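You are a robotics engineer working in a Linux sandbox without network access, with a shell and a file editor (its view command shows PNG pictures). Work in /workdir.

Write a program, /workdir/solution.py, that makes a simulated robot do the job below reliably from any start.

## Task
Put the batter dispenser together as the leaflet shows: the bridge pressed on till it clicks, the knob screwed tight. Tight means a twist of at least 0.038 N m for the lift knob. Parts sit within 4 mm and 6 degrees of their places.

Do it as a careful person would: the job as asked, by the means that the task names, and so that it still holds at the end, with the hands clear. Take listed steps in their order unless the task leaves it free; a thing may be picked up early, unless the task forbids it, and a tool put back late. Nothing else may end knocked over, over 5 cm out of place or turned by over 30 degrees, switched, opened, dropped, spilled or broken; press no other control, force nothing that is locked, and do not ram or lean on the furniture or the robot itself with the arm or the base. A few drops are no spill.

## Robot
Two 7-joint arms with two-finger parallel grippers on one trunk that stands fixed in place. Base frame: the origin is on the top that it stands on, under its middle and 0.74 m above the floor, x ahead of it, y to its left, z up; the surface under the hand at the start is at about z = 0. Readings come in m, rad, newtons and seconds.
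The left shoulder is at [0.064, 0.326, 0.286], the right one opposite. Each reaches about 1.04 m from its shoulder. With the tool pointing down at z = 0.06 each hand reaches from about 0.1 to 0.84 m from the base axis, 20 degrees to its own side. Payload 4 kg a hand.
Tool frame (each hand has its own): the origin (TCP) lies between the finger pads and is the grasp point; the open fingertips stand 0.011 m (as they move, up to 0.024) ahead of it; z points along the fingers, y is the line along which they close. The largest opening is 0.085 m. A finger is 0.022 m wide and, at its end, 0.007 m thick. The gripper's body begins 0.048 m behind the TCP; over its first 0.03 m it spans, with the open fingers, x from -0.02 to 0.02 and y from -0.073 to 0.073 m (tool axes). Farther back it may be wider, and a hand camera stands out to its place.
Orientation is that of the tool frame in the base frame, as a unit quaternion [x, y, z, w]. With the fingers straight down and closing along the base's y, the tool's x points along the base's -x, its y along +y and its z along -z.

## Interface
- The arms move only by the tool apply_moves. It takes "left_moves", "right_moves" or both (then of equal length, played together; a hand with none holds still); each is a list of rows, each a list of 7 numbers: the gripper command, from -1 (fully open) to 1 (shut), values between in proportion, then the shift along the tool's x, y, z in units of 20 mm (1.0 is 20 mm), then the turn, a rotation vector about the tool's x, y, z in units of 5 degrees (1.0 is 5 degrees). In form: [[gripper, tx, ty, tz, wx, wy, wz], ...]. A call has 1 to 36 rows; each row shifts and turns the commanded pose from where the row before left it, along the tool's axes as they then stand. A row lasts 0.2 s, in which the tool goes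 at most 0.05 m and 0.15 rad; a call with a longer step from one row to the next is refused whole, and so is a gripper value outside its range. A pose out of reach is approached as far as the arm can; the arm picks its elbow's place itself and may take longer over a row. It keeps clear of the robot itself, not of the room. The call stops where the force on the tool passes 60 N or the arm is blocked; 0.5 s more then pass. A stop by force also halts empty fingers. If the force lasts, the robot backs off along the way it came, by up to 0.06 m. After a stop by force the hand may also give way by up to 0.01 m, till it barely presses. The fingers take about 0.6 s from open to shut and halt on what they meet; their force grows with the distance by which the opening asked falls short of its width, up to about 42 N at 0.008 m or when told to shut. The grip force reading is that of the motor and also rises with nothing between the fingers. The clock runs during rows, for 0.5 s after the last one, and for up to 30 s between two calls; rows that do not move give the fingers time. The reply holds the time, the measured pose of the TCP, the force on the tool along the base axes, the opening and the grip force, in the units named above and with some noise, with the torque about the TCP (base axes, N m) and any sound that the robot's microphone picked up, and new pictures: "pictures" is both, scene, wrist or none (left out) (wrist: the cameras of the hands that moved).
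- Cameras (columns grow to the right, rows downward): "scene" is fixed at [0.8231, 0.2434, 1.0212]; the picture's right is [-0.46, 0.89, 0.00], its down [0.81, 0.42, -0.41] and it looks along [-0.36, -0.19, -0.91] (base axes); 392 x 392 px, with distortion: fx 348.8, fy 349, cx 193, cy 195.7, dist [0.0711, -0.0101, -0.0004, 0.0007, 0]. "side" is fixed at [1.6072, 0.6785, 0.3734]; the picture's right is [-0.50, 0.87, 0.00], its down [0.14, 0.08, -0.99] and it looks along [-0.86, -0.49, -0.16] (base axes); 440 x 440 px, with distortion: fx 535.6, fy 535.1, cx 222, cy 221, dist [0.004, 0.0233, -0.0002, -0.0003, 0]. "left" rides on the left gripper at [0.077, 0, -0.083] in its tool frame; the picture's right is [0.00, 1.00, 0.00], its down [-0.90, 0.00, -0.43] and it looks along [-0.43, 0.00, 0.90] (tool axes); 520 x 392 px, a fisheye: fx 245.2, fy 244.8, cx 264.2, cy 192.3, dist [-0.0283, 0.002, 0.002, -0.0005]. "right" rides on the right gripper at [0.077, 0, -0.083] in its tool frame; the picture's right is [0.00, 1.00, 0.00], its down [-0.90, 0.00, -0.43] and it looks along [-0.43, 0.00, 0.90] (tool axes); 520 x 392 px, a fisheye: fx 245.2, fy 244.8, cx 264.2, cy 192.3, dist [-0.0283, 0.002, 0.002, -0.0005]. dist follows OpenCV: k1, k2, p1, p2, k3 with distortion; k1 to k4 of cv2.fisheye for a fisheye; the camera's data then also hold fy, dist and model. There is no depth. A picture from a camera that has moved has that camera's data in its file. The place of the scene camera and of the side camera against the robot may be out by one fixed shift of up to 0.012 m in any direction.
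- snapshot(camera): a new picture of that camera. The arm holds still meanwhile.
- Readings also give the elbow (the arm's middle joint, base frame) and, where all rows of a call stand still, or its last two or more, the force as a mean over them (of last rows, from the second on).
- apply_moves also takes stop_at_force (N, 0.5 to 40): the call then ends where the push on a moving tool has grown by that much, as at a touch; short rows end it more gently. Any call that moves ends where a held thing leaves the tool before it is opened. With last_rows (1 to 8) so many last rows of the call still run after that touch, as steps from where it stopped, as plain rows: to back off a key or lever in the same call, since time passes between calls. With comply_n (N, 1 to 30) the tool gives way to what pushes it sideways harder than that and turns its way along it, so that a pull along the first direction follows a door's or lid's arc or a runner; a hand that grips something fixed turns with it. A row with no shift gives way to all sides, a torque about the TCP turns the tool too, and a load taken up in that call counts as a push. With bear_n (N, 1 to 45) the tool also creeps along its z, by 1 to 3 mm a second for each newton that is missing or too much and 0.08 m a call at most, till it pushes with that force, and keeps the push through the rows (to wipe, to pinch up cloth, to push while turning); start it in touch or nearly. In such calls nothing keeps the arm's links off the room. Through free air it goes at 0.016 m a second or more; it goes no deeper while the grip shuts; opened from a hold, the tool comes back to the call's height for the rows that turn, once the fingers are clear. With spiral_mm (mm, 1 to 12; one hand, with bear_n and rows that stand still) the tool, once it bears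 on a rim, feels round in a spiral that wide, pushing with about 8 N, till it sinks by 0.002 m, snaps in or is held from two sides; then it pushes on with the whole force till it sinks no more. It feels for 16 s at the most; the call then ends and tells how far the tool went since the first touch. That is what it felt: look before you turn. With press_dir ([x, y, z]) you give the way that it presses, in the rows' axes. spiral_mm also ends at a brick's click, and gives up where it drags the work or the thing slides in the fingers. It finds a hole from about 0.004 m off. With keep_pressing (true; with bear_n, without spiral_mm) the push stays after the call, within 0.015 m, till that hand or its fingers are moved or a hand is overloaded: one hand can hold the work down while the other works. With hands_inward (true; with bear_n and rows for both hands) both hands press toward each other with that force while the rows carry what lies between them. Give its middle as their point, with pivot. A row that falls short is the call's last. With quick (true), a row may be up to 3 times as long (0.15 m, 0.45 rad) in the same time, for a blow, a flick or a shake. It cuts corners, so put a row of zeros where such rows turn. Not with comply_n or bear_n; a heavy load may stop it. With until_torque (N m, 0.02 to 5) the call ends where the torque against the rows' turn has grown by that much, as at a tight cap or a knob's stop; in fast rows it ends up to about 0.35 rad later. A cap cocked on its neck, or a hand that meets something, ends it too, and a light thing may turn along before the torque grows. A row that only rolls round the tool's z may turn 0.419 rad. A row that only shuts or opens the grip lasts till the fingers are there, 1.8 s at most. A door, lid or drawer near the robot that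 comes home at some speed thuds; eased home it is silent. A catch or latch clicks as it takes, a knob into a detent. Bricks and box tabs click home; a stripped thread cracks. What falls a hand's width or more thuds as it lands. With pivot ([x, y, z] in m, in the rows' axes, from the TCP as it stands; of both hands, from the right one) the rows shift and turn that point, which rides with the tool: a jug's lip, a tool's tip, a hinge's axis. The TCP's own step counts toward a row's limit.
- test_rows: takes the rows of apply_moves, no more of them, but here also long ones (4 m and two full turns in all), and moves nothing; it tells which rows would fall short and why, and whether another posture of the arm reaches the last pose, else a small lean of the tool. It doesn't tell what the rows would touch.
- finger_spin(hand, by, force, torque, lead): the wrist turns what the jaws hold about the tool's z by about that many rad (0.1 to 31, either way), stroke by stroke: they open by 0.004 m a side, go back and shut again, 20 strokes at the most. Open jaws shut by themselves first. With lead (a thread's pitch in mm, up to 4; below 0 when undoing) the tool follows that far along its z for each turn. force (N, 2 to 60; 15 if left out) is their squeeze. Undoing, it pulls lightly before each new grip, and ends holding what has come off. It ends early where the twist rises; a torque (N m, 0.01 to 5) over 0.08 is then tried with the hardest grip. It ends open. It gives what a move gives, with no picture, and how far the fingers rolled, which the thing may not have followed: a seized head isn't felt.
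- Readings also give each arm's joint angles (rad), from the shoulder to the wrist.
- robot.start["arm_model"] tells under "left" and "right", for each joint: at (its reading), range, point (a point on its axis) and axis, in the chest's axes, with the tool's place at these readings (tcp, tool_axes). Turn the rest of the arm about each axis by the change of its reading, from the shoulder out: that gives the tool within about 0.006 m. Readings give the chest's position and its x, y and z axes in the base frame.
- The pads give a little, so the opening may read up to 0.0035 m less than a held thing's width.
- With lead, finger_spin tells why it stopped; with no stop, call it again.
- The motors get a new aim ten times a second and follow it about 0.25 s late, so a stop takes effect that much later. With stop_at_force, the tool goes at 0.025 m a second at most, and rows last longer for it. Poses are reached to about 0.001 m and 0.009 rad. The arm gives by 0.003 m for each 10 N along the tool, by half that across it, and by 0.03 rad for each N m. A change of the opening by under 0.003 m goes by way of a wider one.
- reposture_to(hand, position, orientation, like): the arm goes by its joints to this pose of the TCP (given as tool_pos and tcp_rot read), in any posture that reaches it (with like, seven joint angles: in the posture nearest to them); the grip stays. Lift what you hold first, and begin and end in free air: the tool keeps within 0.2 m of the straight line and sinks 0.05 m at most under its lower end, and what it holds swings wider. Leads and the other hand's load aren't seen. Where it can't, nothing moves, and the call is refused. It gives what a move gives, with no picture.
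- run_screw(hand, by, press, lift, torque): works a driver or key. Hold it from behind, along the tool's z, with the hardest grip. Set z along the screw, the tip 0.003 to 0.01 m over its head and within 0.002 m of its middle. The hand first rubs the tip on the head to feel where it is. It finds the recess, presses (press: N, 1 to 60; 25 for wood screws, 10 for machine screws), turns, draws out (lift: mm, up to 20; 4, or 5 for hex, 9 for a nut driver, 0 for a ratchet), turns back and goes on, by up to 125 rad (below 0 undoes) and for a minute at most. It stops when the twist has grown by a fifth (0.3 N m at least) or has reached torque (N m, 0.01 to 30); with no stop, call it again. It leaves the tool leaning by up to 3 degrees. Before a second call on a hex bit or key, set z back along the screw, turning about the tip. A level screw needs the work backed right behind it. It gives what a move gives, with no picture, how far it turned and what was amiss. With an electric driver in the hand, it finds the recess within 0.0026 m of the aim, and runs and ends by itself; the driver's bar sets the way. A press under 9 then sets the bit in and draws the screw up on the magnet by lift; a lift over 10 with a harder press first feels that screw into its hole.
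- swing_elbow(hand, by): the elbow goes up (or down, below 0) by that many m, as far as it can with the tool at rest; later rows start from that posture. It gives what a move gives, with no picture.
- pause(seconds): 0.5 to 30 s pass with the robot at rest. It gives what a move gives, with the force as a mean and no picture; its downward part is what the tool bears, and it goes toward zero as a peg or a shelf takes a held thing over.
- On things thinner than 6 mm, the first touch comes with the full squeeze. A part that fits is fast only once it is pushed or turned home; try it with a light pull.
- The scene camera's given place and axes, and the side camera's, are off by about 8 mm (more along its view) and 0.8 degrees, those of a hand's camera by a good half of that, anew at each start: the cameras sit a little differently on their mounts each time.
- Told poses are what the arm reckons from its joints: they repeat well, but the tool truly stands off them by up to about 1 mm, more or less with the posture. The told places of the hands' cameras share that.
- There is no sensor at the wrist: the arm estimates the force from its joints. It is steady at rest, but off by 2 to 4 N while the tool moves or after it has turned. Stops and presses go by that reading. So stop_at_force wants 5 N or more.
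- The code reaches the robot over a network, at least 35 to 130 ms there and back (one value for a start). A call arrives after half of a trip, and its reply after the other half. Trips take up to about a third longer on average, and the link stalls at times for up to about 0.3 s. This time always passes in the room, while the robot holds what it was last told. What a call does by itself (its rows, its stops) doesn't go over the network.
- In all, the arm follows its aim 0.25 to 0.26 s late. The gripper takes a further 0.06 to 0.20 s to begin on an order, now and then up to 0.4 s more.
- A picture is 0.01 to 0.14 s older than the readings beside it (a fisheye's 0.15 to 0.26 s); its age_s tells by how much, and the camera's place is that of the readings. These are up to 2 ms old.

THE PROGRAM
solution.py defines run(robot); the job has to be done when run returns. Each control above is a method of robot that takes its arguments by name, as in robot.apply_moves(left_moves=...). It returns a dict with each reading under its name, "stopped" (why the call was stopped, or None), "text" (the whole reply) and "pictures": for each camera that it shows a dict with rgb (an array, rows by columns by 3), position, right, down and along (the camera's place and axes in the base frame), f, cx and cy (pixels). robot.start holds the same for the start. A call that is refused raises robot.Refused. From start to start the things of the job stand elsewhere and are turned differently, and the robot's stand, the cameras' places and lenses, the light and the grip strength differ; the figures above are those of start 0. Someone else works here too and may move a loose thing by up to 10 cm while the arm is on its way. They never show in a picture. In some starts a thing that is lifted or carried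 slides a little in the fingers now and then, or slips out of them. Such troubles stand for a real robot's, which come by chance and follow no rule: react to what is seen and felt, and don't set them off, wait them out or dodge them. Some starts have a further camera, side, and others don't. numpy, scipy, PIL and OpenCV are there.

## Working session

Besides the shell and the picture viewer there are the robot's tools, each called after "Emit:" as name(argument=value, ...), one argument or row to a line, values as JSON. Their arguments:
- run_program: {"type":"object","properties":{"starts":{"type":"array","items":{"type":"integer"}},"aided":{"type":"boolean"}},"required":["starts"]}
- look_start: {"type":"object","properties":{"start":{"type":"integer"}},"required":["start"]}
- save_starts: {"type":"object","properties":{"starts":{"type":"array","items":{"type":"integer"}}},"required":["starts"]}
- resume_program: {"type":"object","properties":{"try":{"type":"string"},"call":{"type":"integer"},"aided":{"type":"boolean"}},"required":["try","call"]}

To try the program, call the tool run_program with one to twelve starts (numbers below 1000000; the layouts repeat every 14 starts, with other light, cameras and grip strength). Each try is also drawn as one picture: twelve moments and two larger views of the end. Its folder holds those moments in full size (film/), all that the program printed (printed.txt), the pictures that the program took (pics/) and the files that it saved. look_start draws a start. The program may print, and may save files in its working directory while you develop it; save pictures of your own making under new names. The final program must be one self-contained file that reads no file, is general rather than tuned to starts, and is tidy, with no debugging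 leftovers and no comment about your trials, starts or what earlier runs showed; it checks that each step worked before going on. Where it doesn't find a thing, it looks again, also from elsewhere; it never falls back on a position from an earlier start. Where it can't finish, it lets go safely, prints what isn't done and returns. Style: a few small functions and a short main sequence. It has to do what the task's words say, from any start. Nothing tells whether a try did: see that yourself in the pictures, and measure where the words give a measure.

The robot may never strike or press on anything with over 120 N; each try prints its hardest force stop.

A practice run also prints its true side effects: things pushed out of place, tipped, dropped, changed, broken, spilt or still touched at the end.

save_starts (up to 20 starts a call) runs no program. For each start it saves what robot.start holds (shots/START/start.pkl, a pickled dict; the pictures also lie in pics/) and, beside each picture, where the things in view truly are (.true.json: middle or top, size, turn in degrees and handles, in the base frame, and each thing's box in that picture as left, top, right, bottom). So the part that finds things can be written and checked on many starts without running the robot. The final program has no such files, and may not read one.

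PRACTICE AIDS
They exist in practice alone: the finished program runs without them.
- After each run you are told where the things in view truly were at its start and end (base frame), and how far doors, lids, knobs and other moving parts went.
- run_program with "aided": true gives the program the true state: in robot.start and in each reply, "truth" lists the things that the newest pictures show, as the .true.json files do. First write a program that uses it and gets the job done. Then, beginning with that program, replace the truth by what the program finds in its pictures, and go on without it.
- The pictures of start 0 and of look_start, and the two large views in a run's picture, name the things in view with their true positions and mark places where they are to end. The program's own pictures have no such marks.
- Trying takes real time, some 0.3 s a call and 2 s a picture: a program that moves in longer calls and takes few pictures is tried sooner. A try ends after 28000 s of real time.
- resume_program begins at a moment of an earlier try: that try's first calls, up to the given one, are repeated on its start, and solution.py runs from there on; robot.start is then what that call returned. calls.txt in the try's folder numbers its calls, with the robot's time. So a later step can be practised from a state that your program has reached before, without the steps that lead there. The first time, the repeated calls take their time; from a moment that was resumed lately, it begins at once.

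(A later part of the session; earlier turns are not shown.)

```bash
cd /workdir/dev; sed -n 1,470p p3.py
```

```text
# ------------------------------------------------------------------- bench

class Bench:
    """The two hands, and what is known about the things on the table."""

    def __init__(self, robot):
        self.clicks = []              # the sounds of the bridge snapping on and popping off
        self.hands = left, right = [Hand(robot, name, self.clicks) for name in ("left", "right")]
        left.other, right.other = right, left
        self.at = {}
        self.riders = {STAND: {}, BLOCK: {part: pose(place) for part, place in ON_BLOCK.items()}}
        self.missing = {}             # things to be looked for, and about where they were last
        self.taken_from = {}
        self.setbacks = 0
        self.table = None
        self.clutter = cKDTree(np.concatenate([circle(radius, 0.02)[:, 0] + [x, y, 0]
                                               for x, y, _ in COLUMNS for radius in np.arange(0.005, 0.05, 0.01)]))

    def clicked(self):
        return self.clicks[-1:] == ["snap"]

    def holder(self):
        return next((hand for hand in self.hands if hand.load), None)

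    def carrier(self, part):
        return next((base for base, riders in self.riders.items() if part in riders), part)

    def forget(self, part):
        for places in (self.at, self.missing, *self.riders.values()):
            places.pop(part, None)

    def where(self, part):
        base = self.carrier(part)
        return self.at[base] @ self.riders.get(base, {}).get(part, pose())

    def layers(self, thing):
        return [(thing, pose()), *self.riders.get(thing, {}).items()]

    def seats(self, thing, T):
        """The thing's pose when mounted, turned as at T; none if T is far from there."""
        seat = lifted(self.at[STAND], thing.seat)
        return [thing.nearest(seat, T)] if thing in ORDER and norm((T - seat)[:2, 3]) < 0.15 else []

    def points(self, *without):
        """Points on the trunk and on the things that have been found."""
        return np.concatenate([TRUNK, *(carry(T @ place, part.edges()[:, 0]) for thing, T in self.at.items()
                                        for part, place in self.layers(thing) if part not in without)])

    def cluttered(self, points):
        """Which of the points lie over the robot's feet or over things that are not part of the job."""
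        return self.clutter.query(points * [1, 1, 0] + 0.02 * Z, distance_upper_bound=0.02)[0] < 0.0115

    def discount(self, views, sought):
        """Marks the other things and their edges in the views, so that they count less for the one that is sought."""
        for view in views:
            for thing in self.at.keys() - {sought, POT}:
                view.open = view.beside(thing, self.at[thing], view.open)
                for pixel in trace(view, self.layers(thing), self.at[thing], np.eye(12)[0], view.free)[0]:
                    cv2.circle(view.known, np.int32(pixel.round()).tolist(), 2, 1, -1)

    def match(self, thing, views, T, spread):
        """A fit, which counts less where clutter may look like the thing."""
        T, share = fit(views, self.layers(thing), T, spread)
        return T, share - min(0.3, 0.6 * self.cluttered(carry(T, thing.edges()[:, 0])).mean())

    def search(self, thing, views, rests=(pose(),), middle=(0.45, 0, 0), half=0.6):
        """The best match of a thing within a square of the table, and the share of its edges that were found."""
        starts = [start for rest in rests for start in outlines(self, thing, rest, views, middle, half)]
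        starts += [(score, T @ alias) for score, T in starts for alias in thing.aliases]
        fits = [(score, *self.match(thing, views, T, leeway(thing, T, 0.008))) for score, T in starts]
        return max(fits, key=lambda f: 0.5 * f[0] + f[2])[1:]

    def search_near(self, part, views, guesses, scatter):
        """The best match of a part that may lie askew on other things, near one of some poses."""
        shakes = RANDOM.normal(size=(10, 6)) * [scatter, scatter, 0.004, 0.1, 0.1, 0.15] * (np.arange(10) > 0)[:, None]
        starts = [pose(shake[:3]) @ T @ pose(rotation=shake[3:]) for T in guesses for shake in shakes]
        return best_fit(self.match(part, views, T, [0.008, 0.008, 0.004, 0.08, 0.08, 0.15 * has_heading(part, T)]) for T in starts)

    def search_askew(self, part, views):
        """The best match of a part that has fallen onto its seat and leans or lies there."""
        seat, pivot = lifted(self.at[STAND], part.seat), pose(Z * part.pivot)
        starts = [lifted(seat @ pivot, 0.03 * np.sin(angle)) @ spin(yaw) @ pitch(angle) for angle in part.leans for yaw in ROUND[::2]]
        T, _ = best_fit(fit(views, [(part, inv(pivot))], T, [0.006, 0.006, 0.008, 0.15, 0.15, 0.15]) for T in starts)
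        return self.search_near(part, views, [T @ inv(pivot)], 0.003)

    def search_fallen(self, part, views, last, seats):
        """The best match of a part that has been dropped or moved: on the table, or on the things under its last place."""
        self.discount(views, part)
        note("last", part, last, 0)
        far = self.search(part, views, part.rests, last[:3, 3], 0.25)
        note("far", part, *far)
        below = [pose([*last[:2, 3], 0.012], Z * yaw) @ rest for rest in part.rests[:2]
                 for yaw in heading(last) + (ROUND[::4] if lean(rest) else np.zeros(1))]
        likely = [far[0], self.taken_from.get(part, last), *seats]
        near = best_fit([self.search_near(part, views, likely, 0.008), self.search_near(part, views, below, 0.02)])
        near = self.search_near(part, views, [near[0]], 0.004)
        if seats and part.leans:
            near = clearly_better(near, self.search_askew(part, views))
        note("near", part, *near)
        T, share = clearly_better(*((T, share - 0.15 * like_pot(part, T)) for T, share in (far, near)), 0.03)
        if part is CUP and abs(T[2, 2]) > 0.8 and looks_hollow(views, T) != (T[2, 2] > 0):
            T = T @ CUP.rests[-1]
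        return T, share

    def locate(self, thing, views):
        """Updates a thing's pose from close views, also if it has been moved; gives how far it went."""
        before = self.at[thing]
        self.discount(views, thing)
        T, share = fit(views, self.layers(thing), before, leeway(thing, before, 0.003))
        if share < 0.85:
            rest = min(thing.rests, key=lambda rest: abs(lean(rest) - lean(before)))
            T, share = clearly_better((T, share), self.search(thing, views, [rest], before[:3, 3], 0.14))
        note("locate", thing, T, share)
        if share < 0.55:
            self.missing[thing] = before
            raise Trouble(f"the {thing.name} is not where it was")
        self.at[thing] = T
        return norm((T - before)[:3, 3]) + 0.1 * norm((T - before)[:3, 2])

    def survey(self):
        """Pictures of the whole table, with both arms parked afterwards."""
        views = []
        for hand in self.hands:
            hand.rise(0.32)
            for yaw, tilt in ((2.1, 0), (0, 0), (0, 0.7), (-1.6, 0.3)):
                hand.swing(tool([0.38 + 0.1 * tilt, (0.22 + 0.12 * tilt) * hand.side, 0.5], yaw * hand.side, tilt))
                views.append(hand.look())
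            hand.park()
        self.table = bare_colour(views)
        return views

    def calibrate(self, hand):
        """Finds how the hand's camera truly sits, from views of the stand with the wrist turned four ways."""
        for _ in range(3):
            middle = carry(self.at[STAND], np.array([0, 0.015, 0.30]))
            azimuth, views = np.arctan2(*(middle - hand.shoulder)[1::-1]), []
            for angle in (-2.4, -0.8, 0.8, 2.4):
                hand.swing(hand.within_reach(tool(middle, azimuth + angle * hand.side)))
                views.append(hand.look())
            hand.mount[:] = 0
            T, share = fit(views, self.layers(STAND), self.at[STAND], [0.004, 0.004, 0, 0, 0, 0.08, 0.004, 0.004] + [0.008] * 4)
            note("calibrate", STAND, T, share)
            if share > 0.8:
                self.at[STAND] = T
                hand.park()
                return views
            hand.mount[:] = 0
            self.at[STAND] = self.search(STAND, views[-2:])[0]
        raise Trouble("the stand was not seen well enough")

    def take_stock(self, views, things):
        """Finds the things in the views, and how much room the arms have."""
        for thing in things:
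            self.at[thing], share = self.search(thing, views)
            note("stock", thing, self.at[thing], share)
            if share < 0.65:
                self.missing[thing] = self.at[thing]
        grid, bare = bare_table(views, self.table)
        beyond = grid[0, bare[abs(grid[:, 0, 0] - 0.15) < 0.2].mean(0) < 0.3, 1]
        for hand in self.hands:
            hand.room = max(hand.room, min(abs(beyond[beyond * hand.side > 0.33]), default=0.8) - 0.095)
            hand.depth = max(grid[bare.mean(1) > 0.15, 0, 0], default=0.6) - 0.085

    def note_clutter(self, views):
        """Notes whatever else hides the table in the views."""
        grid, bare = bare_table(views, self.table)
        cells = grid[~bare]
        cells = cells[cKDTree(self.points()[:, :2]).query(cells[:, :2])[0] > 0.035]
        self.clutter = cKDTree(np.concatenate([self.clutter.data, *(cells + Z * z for z in np.arange(0.02, 0.27, 0.04))]))

    def efforts(self, hand, part, paths):
        """For each path of tool poses: how hard it is on the arm, and how close the hand comes to things."""
        body, costs = gripper(part.width + 0.02), []
        known = cKDTree(self.points(part, *self.riders[STAND].keys() & {ROD}))
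        for path in paths:
            cost = HOPELESS * ((carry(path[0], body[:, :3])[:, 2] < body[:, 3]).any() or path[0][2, 2] > 0.1)
            cost = cost or (hand.strain(path[0]) + hand.strain(path[-1]) + 20 * (1 + path[0][2, 2])
                            + 0.3 * abs(hand.posture(path[0]) - hand.read("joint angles"))[6])
            if cost < HOPELESS:
                doubt = 0.5 * crowding(self.clutter, body, path)
                cost += 3 * crowding(known, body, path) + (min(doubt, AWKWARD + 0.1 * doubt) if hand.has_room(path[0]) else doubt)
            costs.append(cost)
        return np.array(costs) + RANDOM.uniform(0, 4 * self.setbacks, len(costs))

    def opening(self, part, T):
        """The widest opening round the part at which the fingers, at this pose, are clear of other things."""
        things = cKDTree(np.r_[self.points(part), self.clutter.data])
        for width in part.width + np.array([0.025, 0.016, 0.007]):
            fingers = np.array([[0, side * (width + 0.007) / 2, z] for side in (-1, 1) for z in (0, 0.018)])
            if things.query(carry(T, fingers))[0].min() > 0.01:
                break
        return width

    def low_way(self, hand, T, top):
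        """The corners of the lowest way to a pose that is clear for the hand and its load, if there is one."""
        things = cKDTree(np.r_[self.points(), self.clutter.data])
        body = np.r_[gripper(hand.load.width), np.pad(carry(inv(hand.hold), hand.load.edges()[:, 0]), ((0, 0), (0, 1)))]
        aside = unit(np.cross(Z, (T - hand.pose)[:3, 3]))
        for height, detour in product(np.arange(T[2, 3], top, 0.04), (0, 0.1, -0.1, 0.2, -0.2)):
            start, end = (hand.within_reach(lifted(U, max(0, height - U[2, 3]))) for U in (hand.pose, T))
            corner = pose(detour * aside) @ between(start, end, 2)[1]
            poses = between(start, corner, 15) + between(corner, end, 15)
            gaps = [(things.query(carry(U, body[:, :3]))[0] - body[:, 3]).min() for U in poses]
            if min(gaps) > min(0.03, gaps[0], gaps[-1]) - 0.003 and max(map(hand.strain, poses)) < 30:
                if abs(np.diff([hand.read("joint angles"), *map(hand.posture, poses)], axis=0)).max() < 1:
                    return start, corner, end, T

    def bring(self, hand, T):
        """Takes a hand to a pose: with a load by a low way where there is one, else over everything."""
        top = 0.31 + abs(hand.hold[2, 3]) if hand.load else 0.32
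        way = hand.load and self.low_way(hand, T, top)
        note("low way", hand.load, hand, way[1]) if way else None
        if not way or any(map(hand.glide, way)):
            hand.travel(T, top)

    def easiest(self, hand, part, poses, hold, rise, back=0.0):
        """Among these poses of the part, the one that suits the hand best, with its cost."""
        costs = self.efforts(hand, part, [[T @ hold, *(backed(lifted(T @ hold, rise * f), back * f) for f in (0.3, 0.6, 1)),
                                           lifted(T @ hold, rise)] for T in poses])
        return costs.min(), poses[costs.argmin()]

    def seat(self, hand, part, hold):
        return self.easiest(hand, part, part.alike(lifted(self.at[STAND], part.seat)), hold, max(0.06, 0.2 - part.seat))

    def rod_hold(self, hand):
        """The best path to a level grip on the rod between bridge and knob, with its cost."""
        x, y = self.where(ROD)[:2, 3]
        poses = [pads([x, y, 0.207], yaw, np.pi / 2) for yaw in ROUND]
        paths = [[lifted(backed(T, 0.10), 0.06), backed(T, 0.06), T] for T in poses]
        other_arm = cKDTree(hand.other.limbs(hand.other.posture(tool([x, y, 0.25], 0))))
        gaps = np.array([other_arm.query(np.concatenate([hand.limbs(hand.posture(T)) for T in path]))[0].min() for path in paths])
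        costs = self.efforts(hand, ROD, paths) + 4000 * np.maximum(0.16 - gaps, 0)
        return costs.min(), paths[costs.argmin()]

    def spots(self, part, rest):
        """Poses of the part, so resting, on a clear place that both hands reach."""
        cells = ground([0.35, 0], 0.25, 0.01).reshape(-1, 3)
        room = cKDTree(np.r_[self.points(part), self.clutter.data][:, :2]).query(cells[:, :2])[0]
        spot = pose(cells[np.argmax(np.minimum(room, 0.12) - 0.1 * norm(cells - [0.32, 0, 0], axis=1))])
        return [spot @ spin(yaw) @ rest @ spin(angle) for yaw in ROUND for angle in part.spins[::12]]

    def plan(self, part, spots=None):
        """The best way to take the part to its seat, or to one of some spots: cost, hand, hold and the part's pose."""
        choices, place = [], self.where(part)
        for hand in self.hands:
            for hold in part.holds(place):
                cost, T = self.easiest(hand, part, part.alike(place), hold, part.pull, 0.08)
                if cost < HOPELESS:
                    cost += (self.easiest(hand, part, spots, hold, 0.08) if spots else self.seat(hand, part, hold))[0]
                choices.append((cost + hand.parked, hand, hold, T))
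        note("plan", part, choices)
        return min(choices, key=lambda choice: choice[0])


def crowding(things, body, path):
    """Zero where the spheres of a body keep clear of things along a path, and growing as they come close."""
    gaps = things.query([carry(T, body[:, :3]) for T in path], distance_upper_bound=0.1)[0] - body[:, 3]
    return (np.clip(1 - gaps / np.minimum(2 * body[:, 3] - 0.015, 0.03), 0, 2) ** 3).sum()


def best_fit(fits):
    return max(fits, key=lambda found: found[1])


def clearly_better(first, second, margin=0.05):
    """Of two fits, the second only if it explains the pictures clearly better."""
    return second if second[1] > first[1] + margin else first


def like_pot(part, T):
    """Whether an empty pot could be taken for the part in this pose."""
    return part is HOPPER and lean(T) < 0.7 and T[2, 3] < 0.03


def looks_hollow(views, T):
    """Whether the top of a standing cup shows a bright floor and a dark wall, rather than a plain underside."""
    top = ground(T[:3, 3], 0.015, 0.002) + Z * (carry(T, Z * 0.015)[2] + 0.015)
    shades = [np.percentile(sample(view.image, view.project(top)).sum(-1), (10, 90)) for view in views]
    note("hollow %s" % np.round([bright / dark for dark, bright in shades], 2), CUP, T, 0)
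    return all(bright > 1.25 * dark for dark, bright in shades)


def leeway(thing, T, shift):
    """How far off the pose of a thing on the table may be."""
    return [shift, shift, 0.004 * (thing is HOPPER), 0, 0, 20 * shift * has_heading(thing, T)]


# ----------------------------------------------------------------- looking

FLANKS = ((-0.03, -0.06, 0.01), (-0.03, 0.06, 0.01))
CORNERS = ((-0.14, -0.10, 0.01), (-0.14, 0.10, 0.01), (0.03, 0.12, 0.01), (0.03, -0.12, 0.01))
STEPS_DOWN = ((0, 0, 0.03), (0, 0, 0))


def look_round(bench, hand, T, offsets):
    """Pictures from places ahead of, beside and above a tool pose, as far as the known room allows."""
    ahead, views = unit(T[:3, 0] * [1, 1, 0]), []
    sides = sorted(hand.side * np.array([hand.room - 0.03, 0.03 - hand.other.room]))
    low, high = np.minimum([0.1, sides[0], 0], T[:3, 3]), np.maximum([hand.depth - 0.05, sides[1], 1], T[:3, 3])
    for offset in offsets:
        U = hand.within_reach(pose(np.clip(T[:3, 3] + offset @ np.array([ahead, np.cross(Z, ahead), Z]), low, high), turn(T)))
        if views:
            hand.move(U)
        else:
            bench.bring(hand, U)
        views.append(hand.look())
    return views


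def overhead_views(bench, T, offsets=FLANKS):
    """Pictures from above a place, by an empty hand that reaches it."""
    def effort(hand):
        distance = norm(T[:2, 3] - hand.shoulder[:2])
        return distance + 10 * max(0, 0.31 - distance) + 0.25 * hand.parked

    hand = min(bench.hands, key=effort)
    hand.other.park()
    hand.rise(0.32)
    hand.grip(0.085)
    azimuth = np.arctan2(*(T[:3, 3] - hand.shoulder)[1::-1])
    return look_round(bench, hand, tool([*T[:2, 3], 0.31], azimuth + 0.3 * RANDOM.normal() * bool(bench.setbacks)), offsets)


def in_hand(hand, views):
    """Corrects the hold by what the views show, and masks the held part out of them; gives how far it had slid."""
    middle, part = pose(0.012 * Z), hand.load
    layers = [(part, inv(hand.hold @ middle))]

    def better(found, starts, spread, margin):
        return clearly_better(found, best_fit(fit(views, layers, T, spread, True) for T in starts), margin)

    roll, sag = 0.005 if part.round else 0.08, 0.06 if part is HOOP else 0.008
    depths = np.arange(0, max(0.001, part.edges()[:, 0, 2].max() - carry(hand.hold, 0.024 * Z)[2] - 0.002), 0.005)
    sunk = [inv(hand.hold) @ lifted(hand.hold, -depth) @ middle for depth in depths]
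    found = fit(views, layers, middle, [0.001, 0.001, 0.0003, 0.005, 0.008, 0.005], True)
    found = better(found, sunk, [0.001, 0.001, 0.003, 0.005, sag, roll], 0.05)
    swung = [T @ pitch(angle) for T in sunk[::2] for angle in (-0.25, -0.12, 0, 0.12, 0.25) if found[1] < 0.65]
    found = better(found, [found[0], *swung], [0.004, 0.001, 0.003, 0.005, 0.08, roll], 0.12)
    if part is HOPPER and found[1] < 0.65:
        tipped = [T @ pose(rotation=X * angle) for T in swung for angle in (-0.5, -0.25, 0.25, 0.5)]
        found = better(found, tipped, [0.004, 0.003, 0.005, 0.12, 0.08, 0.08], 0.12)
    T, share = found
    hand.hold = inv(T @ layers[0][1])
    note("in hand", hand.load, views[-1].tool @ inv(hand.hold), share, T)
    if share < 0.4:
        raise Trouble(f"the {part.name} hangs askew")
    for view in views:
        view.free = view.beside(part, view.tool @ inv(hand.hold), view.free)
    return norm((T - middle)[:3, 3]) + 0.1 * norm(turn(T))


def refine(bench, views, part, spread, shape=None):
    """Refits a part that is on the stand; gives the share of its edges that were found."""
    turns = ROUND[:12] if part is BRIDGE else ROUND[:1]
    T, share = best_fit(fit(views, [(shape or part, pose())], bench.where(part) @ spin(angle), spread) for angle in turns)
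    note("refine", part, T, share)
    if share > 0.5:
        bench.riders[STAND][part] = inv(bench.at[STAND]) @ T
    return share


def on_seat(bench, thing, T):
    off = inv(lifted(bench.at[STAND], thing.seat)) @ T
    return thing in ORDER and norm(off[:3, 3]) < 0.006 and lean(off) < 0.08


def seek(bench, thing, last):
    """Looks closely round a place for a thing, and again from over the match if that lies far out."""
    for _ in range(2):
        views = overhead_views(bench, last, CORNERS)
        T, share = bench.search_fallen(thing, views, last, bench.seats(thing, last))
        if share < 0.5 or norm((T - last)[:2, 3]) < 0.12:
            break
        last = T
    return T, share


def find(bench, thing, placed=False):
    """Looks where a thing has got to: on its seat, round where it was last, and then all over the table."""
    last = bench.missing.setdefault(thing, bench.at.get(thing))
    T, share = last, 0
    if placed:
        T, share = fit(overhead_views(bench, last), bench.layers(thing), bench.seats(thing, last)[0],
                       [0.001, 0.001, 0.002, 0.012, 0.012, 0.02 * has_heading(thing, pose())])
        note("seat", thing, T, share)
    if share < 0.62:
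        T, share = clearly_better((T, share), seek(bench, thing, last))
    if share < 0.6:
        T, share = clearly_better((T, share), seek(bench, thing, bench.search(thing, bench.survey(), thing.rests)[0]))
    if share < 0.55 - 0.01 * bench.setbacks:
        raise Trouble(f"the {thing.name} was not found")
    bench.forget(thing)
    if on_seat(bench, thing, T) and (thing is not BRIDGE or bench.clicked()):
        bench.riders[STAND][thing] = inv(bench.at[STAND]) @ T
    else:
        bench.at[thing] = T


# ---------------------------------------------------------------- handling

def overturned(part, T):
    """Whether the part lies so that one hand alone cannot set it upright."""
    return not part.round and lean(T) > 0.7


def approach(bench, part, spots):
    """Brings an open hand round the part, looking at it on the way; gives the hand."""
    thing = bench.carrier(part)
    for _ in range(4):
        cost, hand, hold, T = bench.plan(part, spots)
        if cost > HOPELESS:
            bench.missing[thing] = bench.at[thing]
            break
        hand.other.park()
        hand.grip(0.085)
        hand.travel(backed(T @ hold, 0.10))
        for back in (0.10, 0.05):
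            hand.move(backed(T @ hold, back), stop_at_force=10)
            if bench.locate(thing, [hand.look()]) > 0.025:
                break
            T = part.nearest(bench.where(part), T)
        else:
            hand.grip(bench.opening(part, T @ hold))
            if not hand.move(T @ hold, 0.005, stop_at_force=7) or norm((hand.pose - T @ hold)[:3, 3]) < 0.002:
                hand.settle(T @ hold)
                hand.hold = hold
                return hand
            bench.setbacks += 1
        hand.move(backed(hand.pose, 0.05))
    raise Trouble(f"the hand did not get to the {part.name}")


def fetch(bench, part, spots=None):
    """Picks the part up and lifts it clear; gives the hand that holds it."""
    hand = approach(bench, part, spots)
    width = hand.grip(0)
    note("gripped", part, hand)
    if part is HOPPER:
        bench.at.setdefault(POT, pose(bench.at[HOPPER][:3, 3] * [1, 1, 0]))
    bench.taken_from[part] = bench.where(part)
    bench.forget(part)
    if width < 0.002 or (abs(width - part.width) > 0.0035 and not overturned(part, bench.taken_from[part])):
        raise Trouble(f"the fingers missed the {part.name}")
    hand.load = part
    hand.move(lifted(hand.pose, part.pull), 0.01)
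    hand.move(hand.within_reach(backed(hand.pose, 0.04)))
    return hand


def centred(goal, T, height=0.0):
    """The goal, moved level onto the point at this height on the axis of T."""
    return pose((carry(T, Z * height) - goal[:3, 3]) * [1, 1, 0]) @ goal


def lower(hand, target):
    """Goes down to just under the target or till it touches; gives the height that is left."""
    if hand.pose[2, 3] < target[2, 3] + 0.05 or not hand.move(lifted(target, 0.045), 0.005, stop_at_force=7):
        hand.move(lifted(target, -0.003), 0.0015, stop_at_force=13 if hand.load is HOOP else 7)
    return hand.pose[2, 3] - target[2, 3]


def set_down(hand, goal, slack):
    """Lowers the held part to within slack of the goal, trying a little to each side wherever it is stopped."""
    across, step = hand.pose[:3, 1], 0.0035 if hand.load is ROD else 0.0015
    nudges = [pose(step * (x * np.cross(Z, across) + y * across))
              for x, y in ((0, 0), (1, 0), (-1, 0), (0, 1), (0, -1), (2, 0), (-2, 0), (3, 0), (-3, 0))]
    tries, least = [goal], np.inf
    while tries:
```

```bash
cd /workdir/dev; sed -n 470,1000p p3.py
```

```text
    while tries:
        goal = tries.pop(0)
        hand.move(lifted(goal @ hand.hold, hand.pose[2, 3] - (goal @ hand.hold)[2, 3]))
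        left = lower(hand, goal @ hand.hold)
        note("down" if left < slack else "stuck", hand.load, hand, goal @ hand.hold)
        if left < slack:
            return goal
        if left < least - 0.004:
            tries, least = [nudge @ goal for nudge in nudges], left
        hand.move(lifted(hand.pose, 0.005))
    raise Trouble(f"the {hand.load.name} does not go in")


def press(hand, force):
    """Presses the held part down, feeling round a little for the way in."""
    hand.play([pose()] * 8, bear_n=force, spiral_mm=2.5, press_dir=(-hand.pose[2, :3]).tolist())
    note("pressed", hand.load, hand)


def let_go(hand):
    hand.load = None
    hand.grip(float(hand.read("grip_width")) + 0.02)
    hand.move(lifted(hand.pose, 0.06), 0.01)


def put_down(bench, hand, spots):
    """Sets the held part on the table in whichever of these poses is easiest."""
    part = hand.load
    spot = bench.easiest(hand, part, spots, hand.hold, 0.08)[1]
    bench.bring(hand, lifted(spot @ hand.hold, 0.05))
    lower(hand, spot @ hand.hold)
    note("put", part, hand, spot @ hand.hold)
    let_go(hand)
    bench.at[part] = spot


def meeting(giver):
    """The best pose in the air for the held part, and a hold from its top by which the other hand takes it there."""
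    part, taker, body = giver.load, giver.other, gripper(giver.load.width + 0.02)

    def cost(T, hold):
        hands = (giver, T @ giver.hold), (taker, T @ hold)
        gap = cdist(*(hand.limbs(hand.posture(U)) for hand, U in hands)).min()
        return 4000 * max(0.18 - gap, 0) + sum(hand.strain(U) + hand.strain(backed(U, 0.1)) + 20 * U[2, 2] for hand, U in hands)

    holds = [hold for hold in part.holds(pose()) + part.pinched(pose())
             if (cdist(carry(hold, body[:, :3]), carry(giver.hold, body[:, :3])) - body[:, 3] - body[:, 3:]).min() > 0.015]
    poses = [pose([0.42, RANDOM.uniform(-0.1, 0.1), 0.38], rotation.as_rotvec()) for rotation in Rotation.random(600, RANDOM)]
    return min(((T, hold) for T, hold in product(poses, holds) if max((T @ giver.hold)[2, 2], (T @ hold)[2, 2]) < 0.1),
               key=lambda choice: cost(*choice))


def hand_over(giver):
    """Passes the held part to the other hand."""
    part, taker = giver.load, giver.other
    T, hold = meeting(giver)
    giver.travel(T @ giver.hold, 0.38)
    taker.grip(part.width + 0.035)
    taker.swing(backed(T @ hold, 0.1))
    seen, share = fit([taker.look()], [(part, pose())], T, [0.003] * 3 + [0.04] * 3)
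    note("meet", part, seen, share)
    taker.move((seen if share > 0.5 else T) @ hold, 0.005, stop_at_force=7)
    if not 0.014 < taker.grip(0) < part.width + 0.004:
        raise Trouble(f"the second hand missed the {part.name}")
    note("taken", part, taker)
    giver.load, taker.load, taker.hold = None, part, hold


def turn_over(bench, part):
    """Sets an overturned part upright by passing it from hand to hand; lays it back where that fails."""
    place = bench.where(part)
    giver = fetch(bench, part, [place])
    try:
        hand_over(giver)
    finally:
        idle = giver if giver.other.load else giver.other
        idle.grip(0.05)
        if not idle.parked:
            idle.move(backed(idle.pose, 0.1))
        idle.park()
        if giver.load:
            put_down(bench, giver, [place])
    put_down(bench, giver.other, bench.spots(part, pose()))


def arrange(bench, part):
    """Sets the part down afresh, a step more upright each time, till a hand can take it to its seat."""
    for _ in range(3):
        tipped = lean(bench.where(part))
        if (tipped < 0.7 or part in (HOPPER, ROD)) and bench.plan(part)[0] < AWKWARD:
            return
        if overturned(part, bench.where(part)):
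            turn_over(bench, part)
        else:
            spots = bench.spots(part, [rest for rest in part.rests if rest is part.rests[0] or lean(rest) < tipped - 0.7][-1])
            put_down(bench, fetch(bench, part, spots), spots)
        if tipped > 0.7:
            find(bench, part)


# ---------------------------------------------------------------- mounting

def aim(bench, hand):
    """Carries the held part to above its place; gives its pose when mounted, and views of that place."""
    part = hand.load
    clear = 0.045 if part is CUP else 0.255 if ROD in bench.riders[STAND] else 0.2
    for attempt in range(3):
        goal = bench.seat(hand, part, hand.hold)[1]
        hover, before = lifted(goal, clear - part.seat) @ hand.hold, bench.at[STAND]
        if hover[2, 2] > -0.5:  # the camera of a level hand cannot see the stand below it
            bench.bring(hand, hand.within_reach(hover))
            in_hand(hand, [hand.look()])
            return goal, []
        views = look_round(bench, hand, hover, STEPS_DOWN if part is CUP else FLANKS)
        slid = in_hand(hand, views) > 0.012 and not attempt
        if bench.locate(STAND, views) < 0.02 and not slid:
            return bench.at[STAND] @ inv(before) @ goal, views
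    raise Trouble("the stand does not stay in place")


def over_tip(bench, hand, goal, views):
    """Brings the held part just over the rod's tip; gives its pose when it stands on the tip."""
    if refine(bench, views, ROD, [0.0003, 0.0003, 0.0005, 0.012, 0.012], TIP) < 0.5:
        raise Trouble("the rod's tip was not seen")
    start = lifted(centred(goal, bench.where(ROD), 0.176), 0.233 - goal[2, 3])
    hand.move(lifted(start, 0.012) @ hand.hold)
    hand.settle(lifted(start, 0.008) @ hand.hold)
    return start


def snap_on(bench, hand):
    for force in (12, 16, 20):
        if not bench.clicked():
            press(hand, force)
    if not bench.clicked():
        raise Trouble("the bridge did not click")


def insert(bench, hand):
    """Puts the held part in its place, lets go and looks whether it sits there."""
    part = hand.load
    goal, views = aim(bench, hand)
    if part in (HOPPER, ROD, BRIDGE):
        base = HOOP if part is HOPPER else HOPPER
        refine(bench, views, base, [0.001, 0.001, 0.001, 0.005, 0.005, 0.01 * (base is HOOP)])
        goal = centred(goal, bench.where(base), {HOPPER: 0, ROD: 0.02, BRIDGE: 0.12}[part])
    if part is KNOB:
        if lower(hand, centred(goal, over_tip(bench, hand, goal, views)) @ hand.hold) > 0.0013:
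            press(hand, 9)
        note("on tip", KNOB, hand, goal @ hand.hold)
    elif part is SPRING:
        threaded = set_down(hand, lifted(over_tip(bench, hand, goal, views), -0.025), 0.004)
        lower(hand, lifted(centred(goal, threaded), 0.013) @ hand.hold)
    elif part is BRIDGE:
        set_down(hand, lifted(over_tip(bench, hand, goal, views), -0.025), 0.004)
        set_down(hand, goal, 0.012)
        snap_on(bench, hand)
    else:
        set_down(hand, goal, 0.0025 if part is CUP else 0.006)
    let_go(hand)
    bench.missing[part] = goal
    find(bench, part, placed=True)


def mount(bench, part):
    """Takes a part to its place, from wherever it is now."""
    if part not in bench.riders[STAND] and not bench.holder():
        arrange(bench, part)
        fetch(bench, part)
    if bench.holder():
        insert(bench, bench.holder())
    if part not in bench.riders[STAND]:
        raise Trouble(f"the {part.name} does not sit in its place")


# ---------------------------------------------------------------- screwing

def steady_rod(bench, helper):
    """Takes the rod in a level grip above the bridge, so that it cannot turn."""
    helper.other.park()
    helper.rise(0.32)
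    helper.grip(0.05)
    far, near, T = bench.rod_hold(helper)[1]
    helper.swing(far)
    helper.move(near, stop_at_force=10)
    refine(bench, [helper.look()], BRIDGE, [0.001, 0.001, 0.0005, 0, 0, 0.04])
    T = centred(T @ pose(0.012 * Z), bench.where(BRIDGE), 0.027) @ pose(-0.012 * Z)
    helper.grip(0.03)
    helper.move(T, 0.005, stop_at_force=8)
    helper.settle(T)
    width = helper.grip(0)
    note("gripped", ROD, helper)
    if abs(width - ROD.width) > 0.003:
        raise Trouble("the second hand missed the rod")


def reach_knob(bench, hand, T):
    """Brings the open hand from above to this pose round the knob, centred on it."""
    hand.grip(0.06)
    hand.travel(lifted(T, 0.04), 0.42)
    if refine(bench, [hand.look()], KNOB, [0.002, 0.002, 0.0005]) < 0.5:
        raise Trouble("the knob was not seen on the rod")
    T = centred(T, bench.where(KNOB), 0.019)
    if hand.move(T, 0.005, stop_at_force=8):
        raise Trouble("the hand did not get round the knob")
    hand.settle(T)


def spin_until(hand, torque, angle):
    """Winds the open hand back, and screws on by at most this angle; tells whether the twist rose to the torque."""
    hand.play([spin((-angle / 2 - hand.side * hand.read("joint angles")[6]) / 24)] * 24)
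    hand.call("finger_spin", hand=hand.name, by=angle, force=15, torque=torque, lead=1.0)
    note("spun", KNOB, hand)
    return "twist" in hand.reply["text"]


def tighten(hand):
    """Runs the knob down and makes it tight, with the rod pressed into its seat so that it does not turn along."""
    helper = hand.other
    if any(spin_until(hand, 0.03, 3.0) for _ in range(24)):
        for force in (5, 8, 10):
            helper.play([pose()] * 8, bear_n=force, press_dir=(-helper.pose[2, :3]).tolist(), keep_pressing=True)
            if spin_until(hand, 0.06, 0.5):
                return
    raise Failure("the knob did not get tight")


def screw(bench):
    """Screws the knob, which sits on the rod's tip, tight while the other hand holds the rod."""
    if not bench.clicked():
        square_up(bench)
    upright = pose(bench.where(KNOB)[:3, 3])
    hold, choices = KNOB.holds(upright)[0], []
    for hand in bench.hands:
        cost, T = bench.easiest(hand, KNOB, KNOB.alike(upright), hold, 0.08)
        choices.append((cost + bench.rod_hold(hand.other)[0], hand, T @ hold))
    note("plan", KNOB, choices)
    _, hand, T = min(choices, key=lambda choice: choice[0])
    try:
        steady_rod(bench, hand.other)
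        reach_knob(bench, hand, T)
        tighten(hand)
    finally:
        leave_rod(hand.other)
        hand.other.park()


def leave_rod(helper):
    """Withdraws the other hand upward, and then the level one from under the knob."""
    if not helper.other.parked:
        let_go(helper.other)
        helper.other.rise(0.42)
        helper.other.park()
    if helper.pose[2, 3] < 0.3:
        helper.grip(0.03)
        helper.move(backed(helper.pose, 0.06))
        helper.move(lifted(backed(helper.pose, 0.04), 0.06))


def square_up(bench):
    """Turns the bridge square with the stand and presses it home again, if the work on the knob has disturbed it."""
    for _ in range(4):
        views = overhead_views(bench, bench.at[STAND])
        refine(bench, views, BRIDGE, [0.001, 0.001, 0.0005, 0, 0, 0.05])
        bench.locate(STAND, views)
        if refine(bench, views, BRIDGE, [0.001, 0.001, 0.0005, 0, 0, 0.05]) < 0.58:
            raise Trouble("the bridge was not seen well enough")
        skew = (heading(bench.riders[STAND][BRIDGE]) + np.pi / 2) % np.pi - np.pi / 2
        say("skew", np.degrees(skew), TRUE.get("bridge"), TRUE.get("stand"))
        if abs(skew) < np.radians(2.5) and bench.clicked():
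            return
        hold = pads([-0.038, 0, 0.0105 + overhang(0.3)], 0, 0.3)
        _, T, hand = min(((*bench.easiest(hand, BRIDGE, BRIDGE.alike(bench.where(BRIDGE)), hold, 0.1), hand)
                          for hand in bench.hands), key=lambda choice: choice[0] + choice[2].parked)
        hand.other.park()
        hand.grip(0.035)
        hand.travel(lifted(T @ hold, 0.02))
        hand.move(T @ hold, 0.005, stop_at_force=6)
        hand.grip(0.016)
        hand.move(hand.pose @ inv(hold) @ spin(-skew) @ hold, 0.001, stop_at_force=10)
        if not bench.clicked():
            lower(hand, hand.pose)
        let_go(hand)
    raise Failure("the bridge does not sit square and home")


# ----------------------------------------------------------- the whole job

def draw_clear(bench):
    """Opens the hands that carry nothing, and lifts both clear."""
    for hand in bench.hands:
        if not hand.parked and not hand.load:
            let_go(hand)
        hand.rise(0.32)


def recover(bench):
    """Makes ready for another try: notes a part that has left the fingers as missing, or at times takes a new grip."""
    bench.setbacks += 1
    bench.missing.pop(STAND, None)
    hand = min(bench.hands, key=lambda hand: hand.parked)
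    for part in ORDER:
        if part not in (hand.load, *bench.at, *bench.missing) and bench.carrier(part) is part:
            bench.missing[part] = hand.pose @ inv(hand.hold)
    draw_clear(bench)
    if hand.load and bench.setbacks % (4 if hand.load is ROD else 2) == 0:
        put_down(bench, hand, bench.spots(hand.load, pose()))


def persevere(bench, step, *arguments):
    """Does a step, and starts it over where it fails."""
    bench.setbacks = 0
    for attempt in range(10):
        try:
            if attempt:
                recover(bench)
            for thing in list(bench.missing):
                find(bench, thing)
            return step(bench, *arguments)
        except Trouble as trouble:
            print(f"Trying again: {trouble}.")
    raise Failure("too many tries failed")


def give_up(bench, reason):
    """Tells what is not done, and sets down what is held."""
    left = [part.name for part in ORDER if part not in bench.riders[STAND]]
    print(f"Not done: {reason}. Not mounted: {', '.join(left) or 'nothing'}.")
    draw_clear(bench)
    hand = bench.holder()
    if hand:
        put_down(bench, hand, bench.spots(hand.load, pose()))


def run(robot):
    bench = Bench(robot)
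    try:
        views = bench.survey()
        bench.at[STAND] = bench.search(STAND, views)[0]
        for hand in bench.hands:
            views += bench.calibrate(hand)
        bench.take_stock(views, (BLOCK, CUP, HOOP, HOPPER, BRIDGE))
        persevere(bench, Bench.note_clutter, views)
        for part in ORDER:
            persevere(bench, mount, part)
        persevere(bench, screw)
        persevere(bench, square_up)
    except (Trouble, Failure, robot.Refused) as reason:
        with suppress(Trouble, robot.Refused):
            give_up(bench, reason)
    for hand in bench.hands:
        with suppress(Trouble, robot.Refused):
            hand.park()
```

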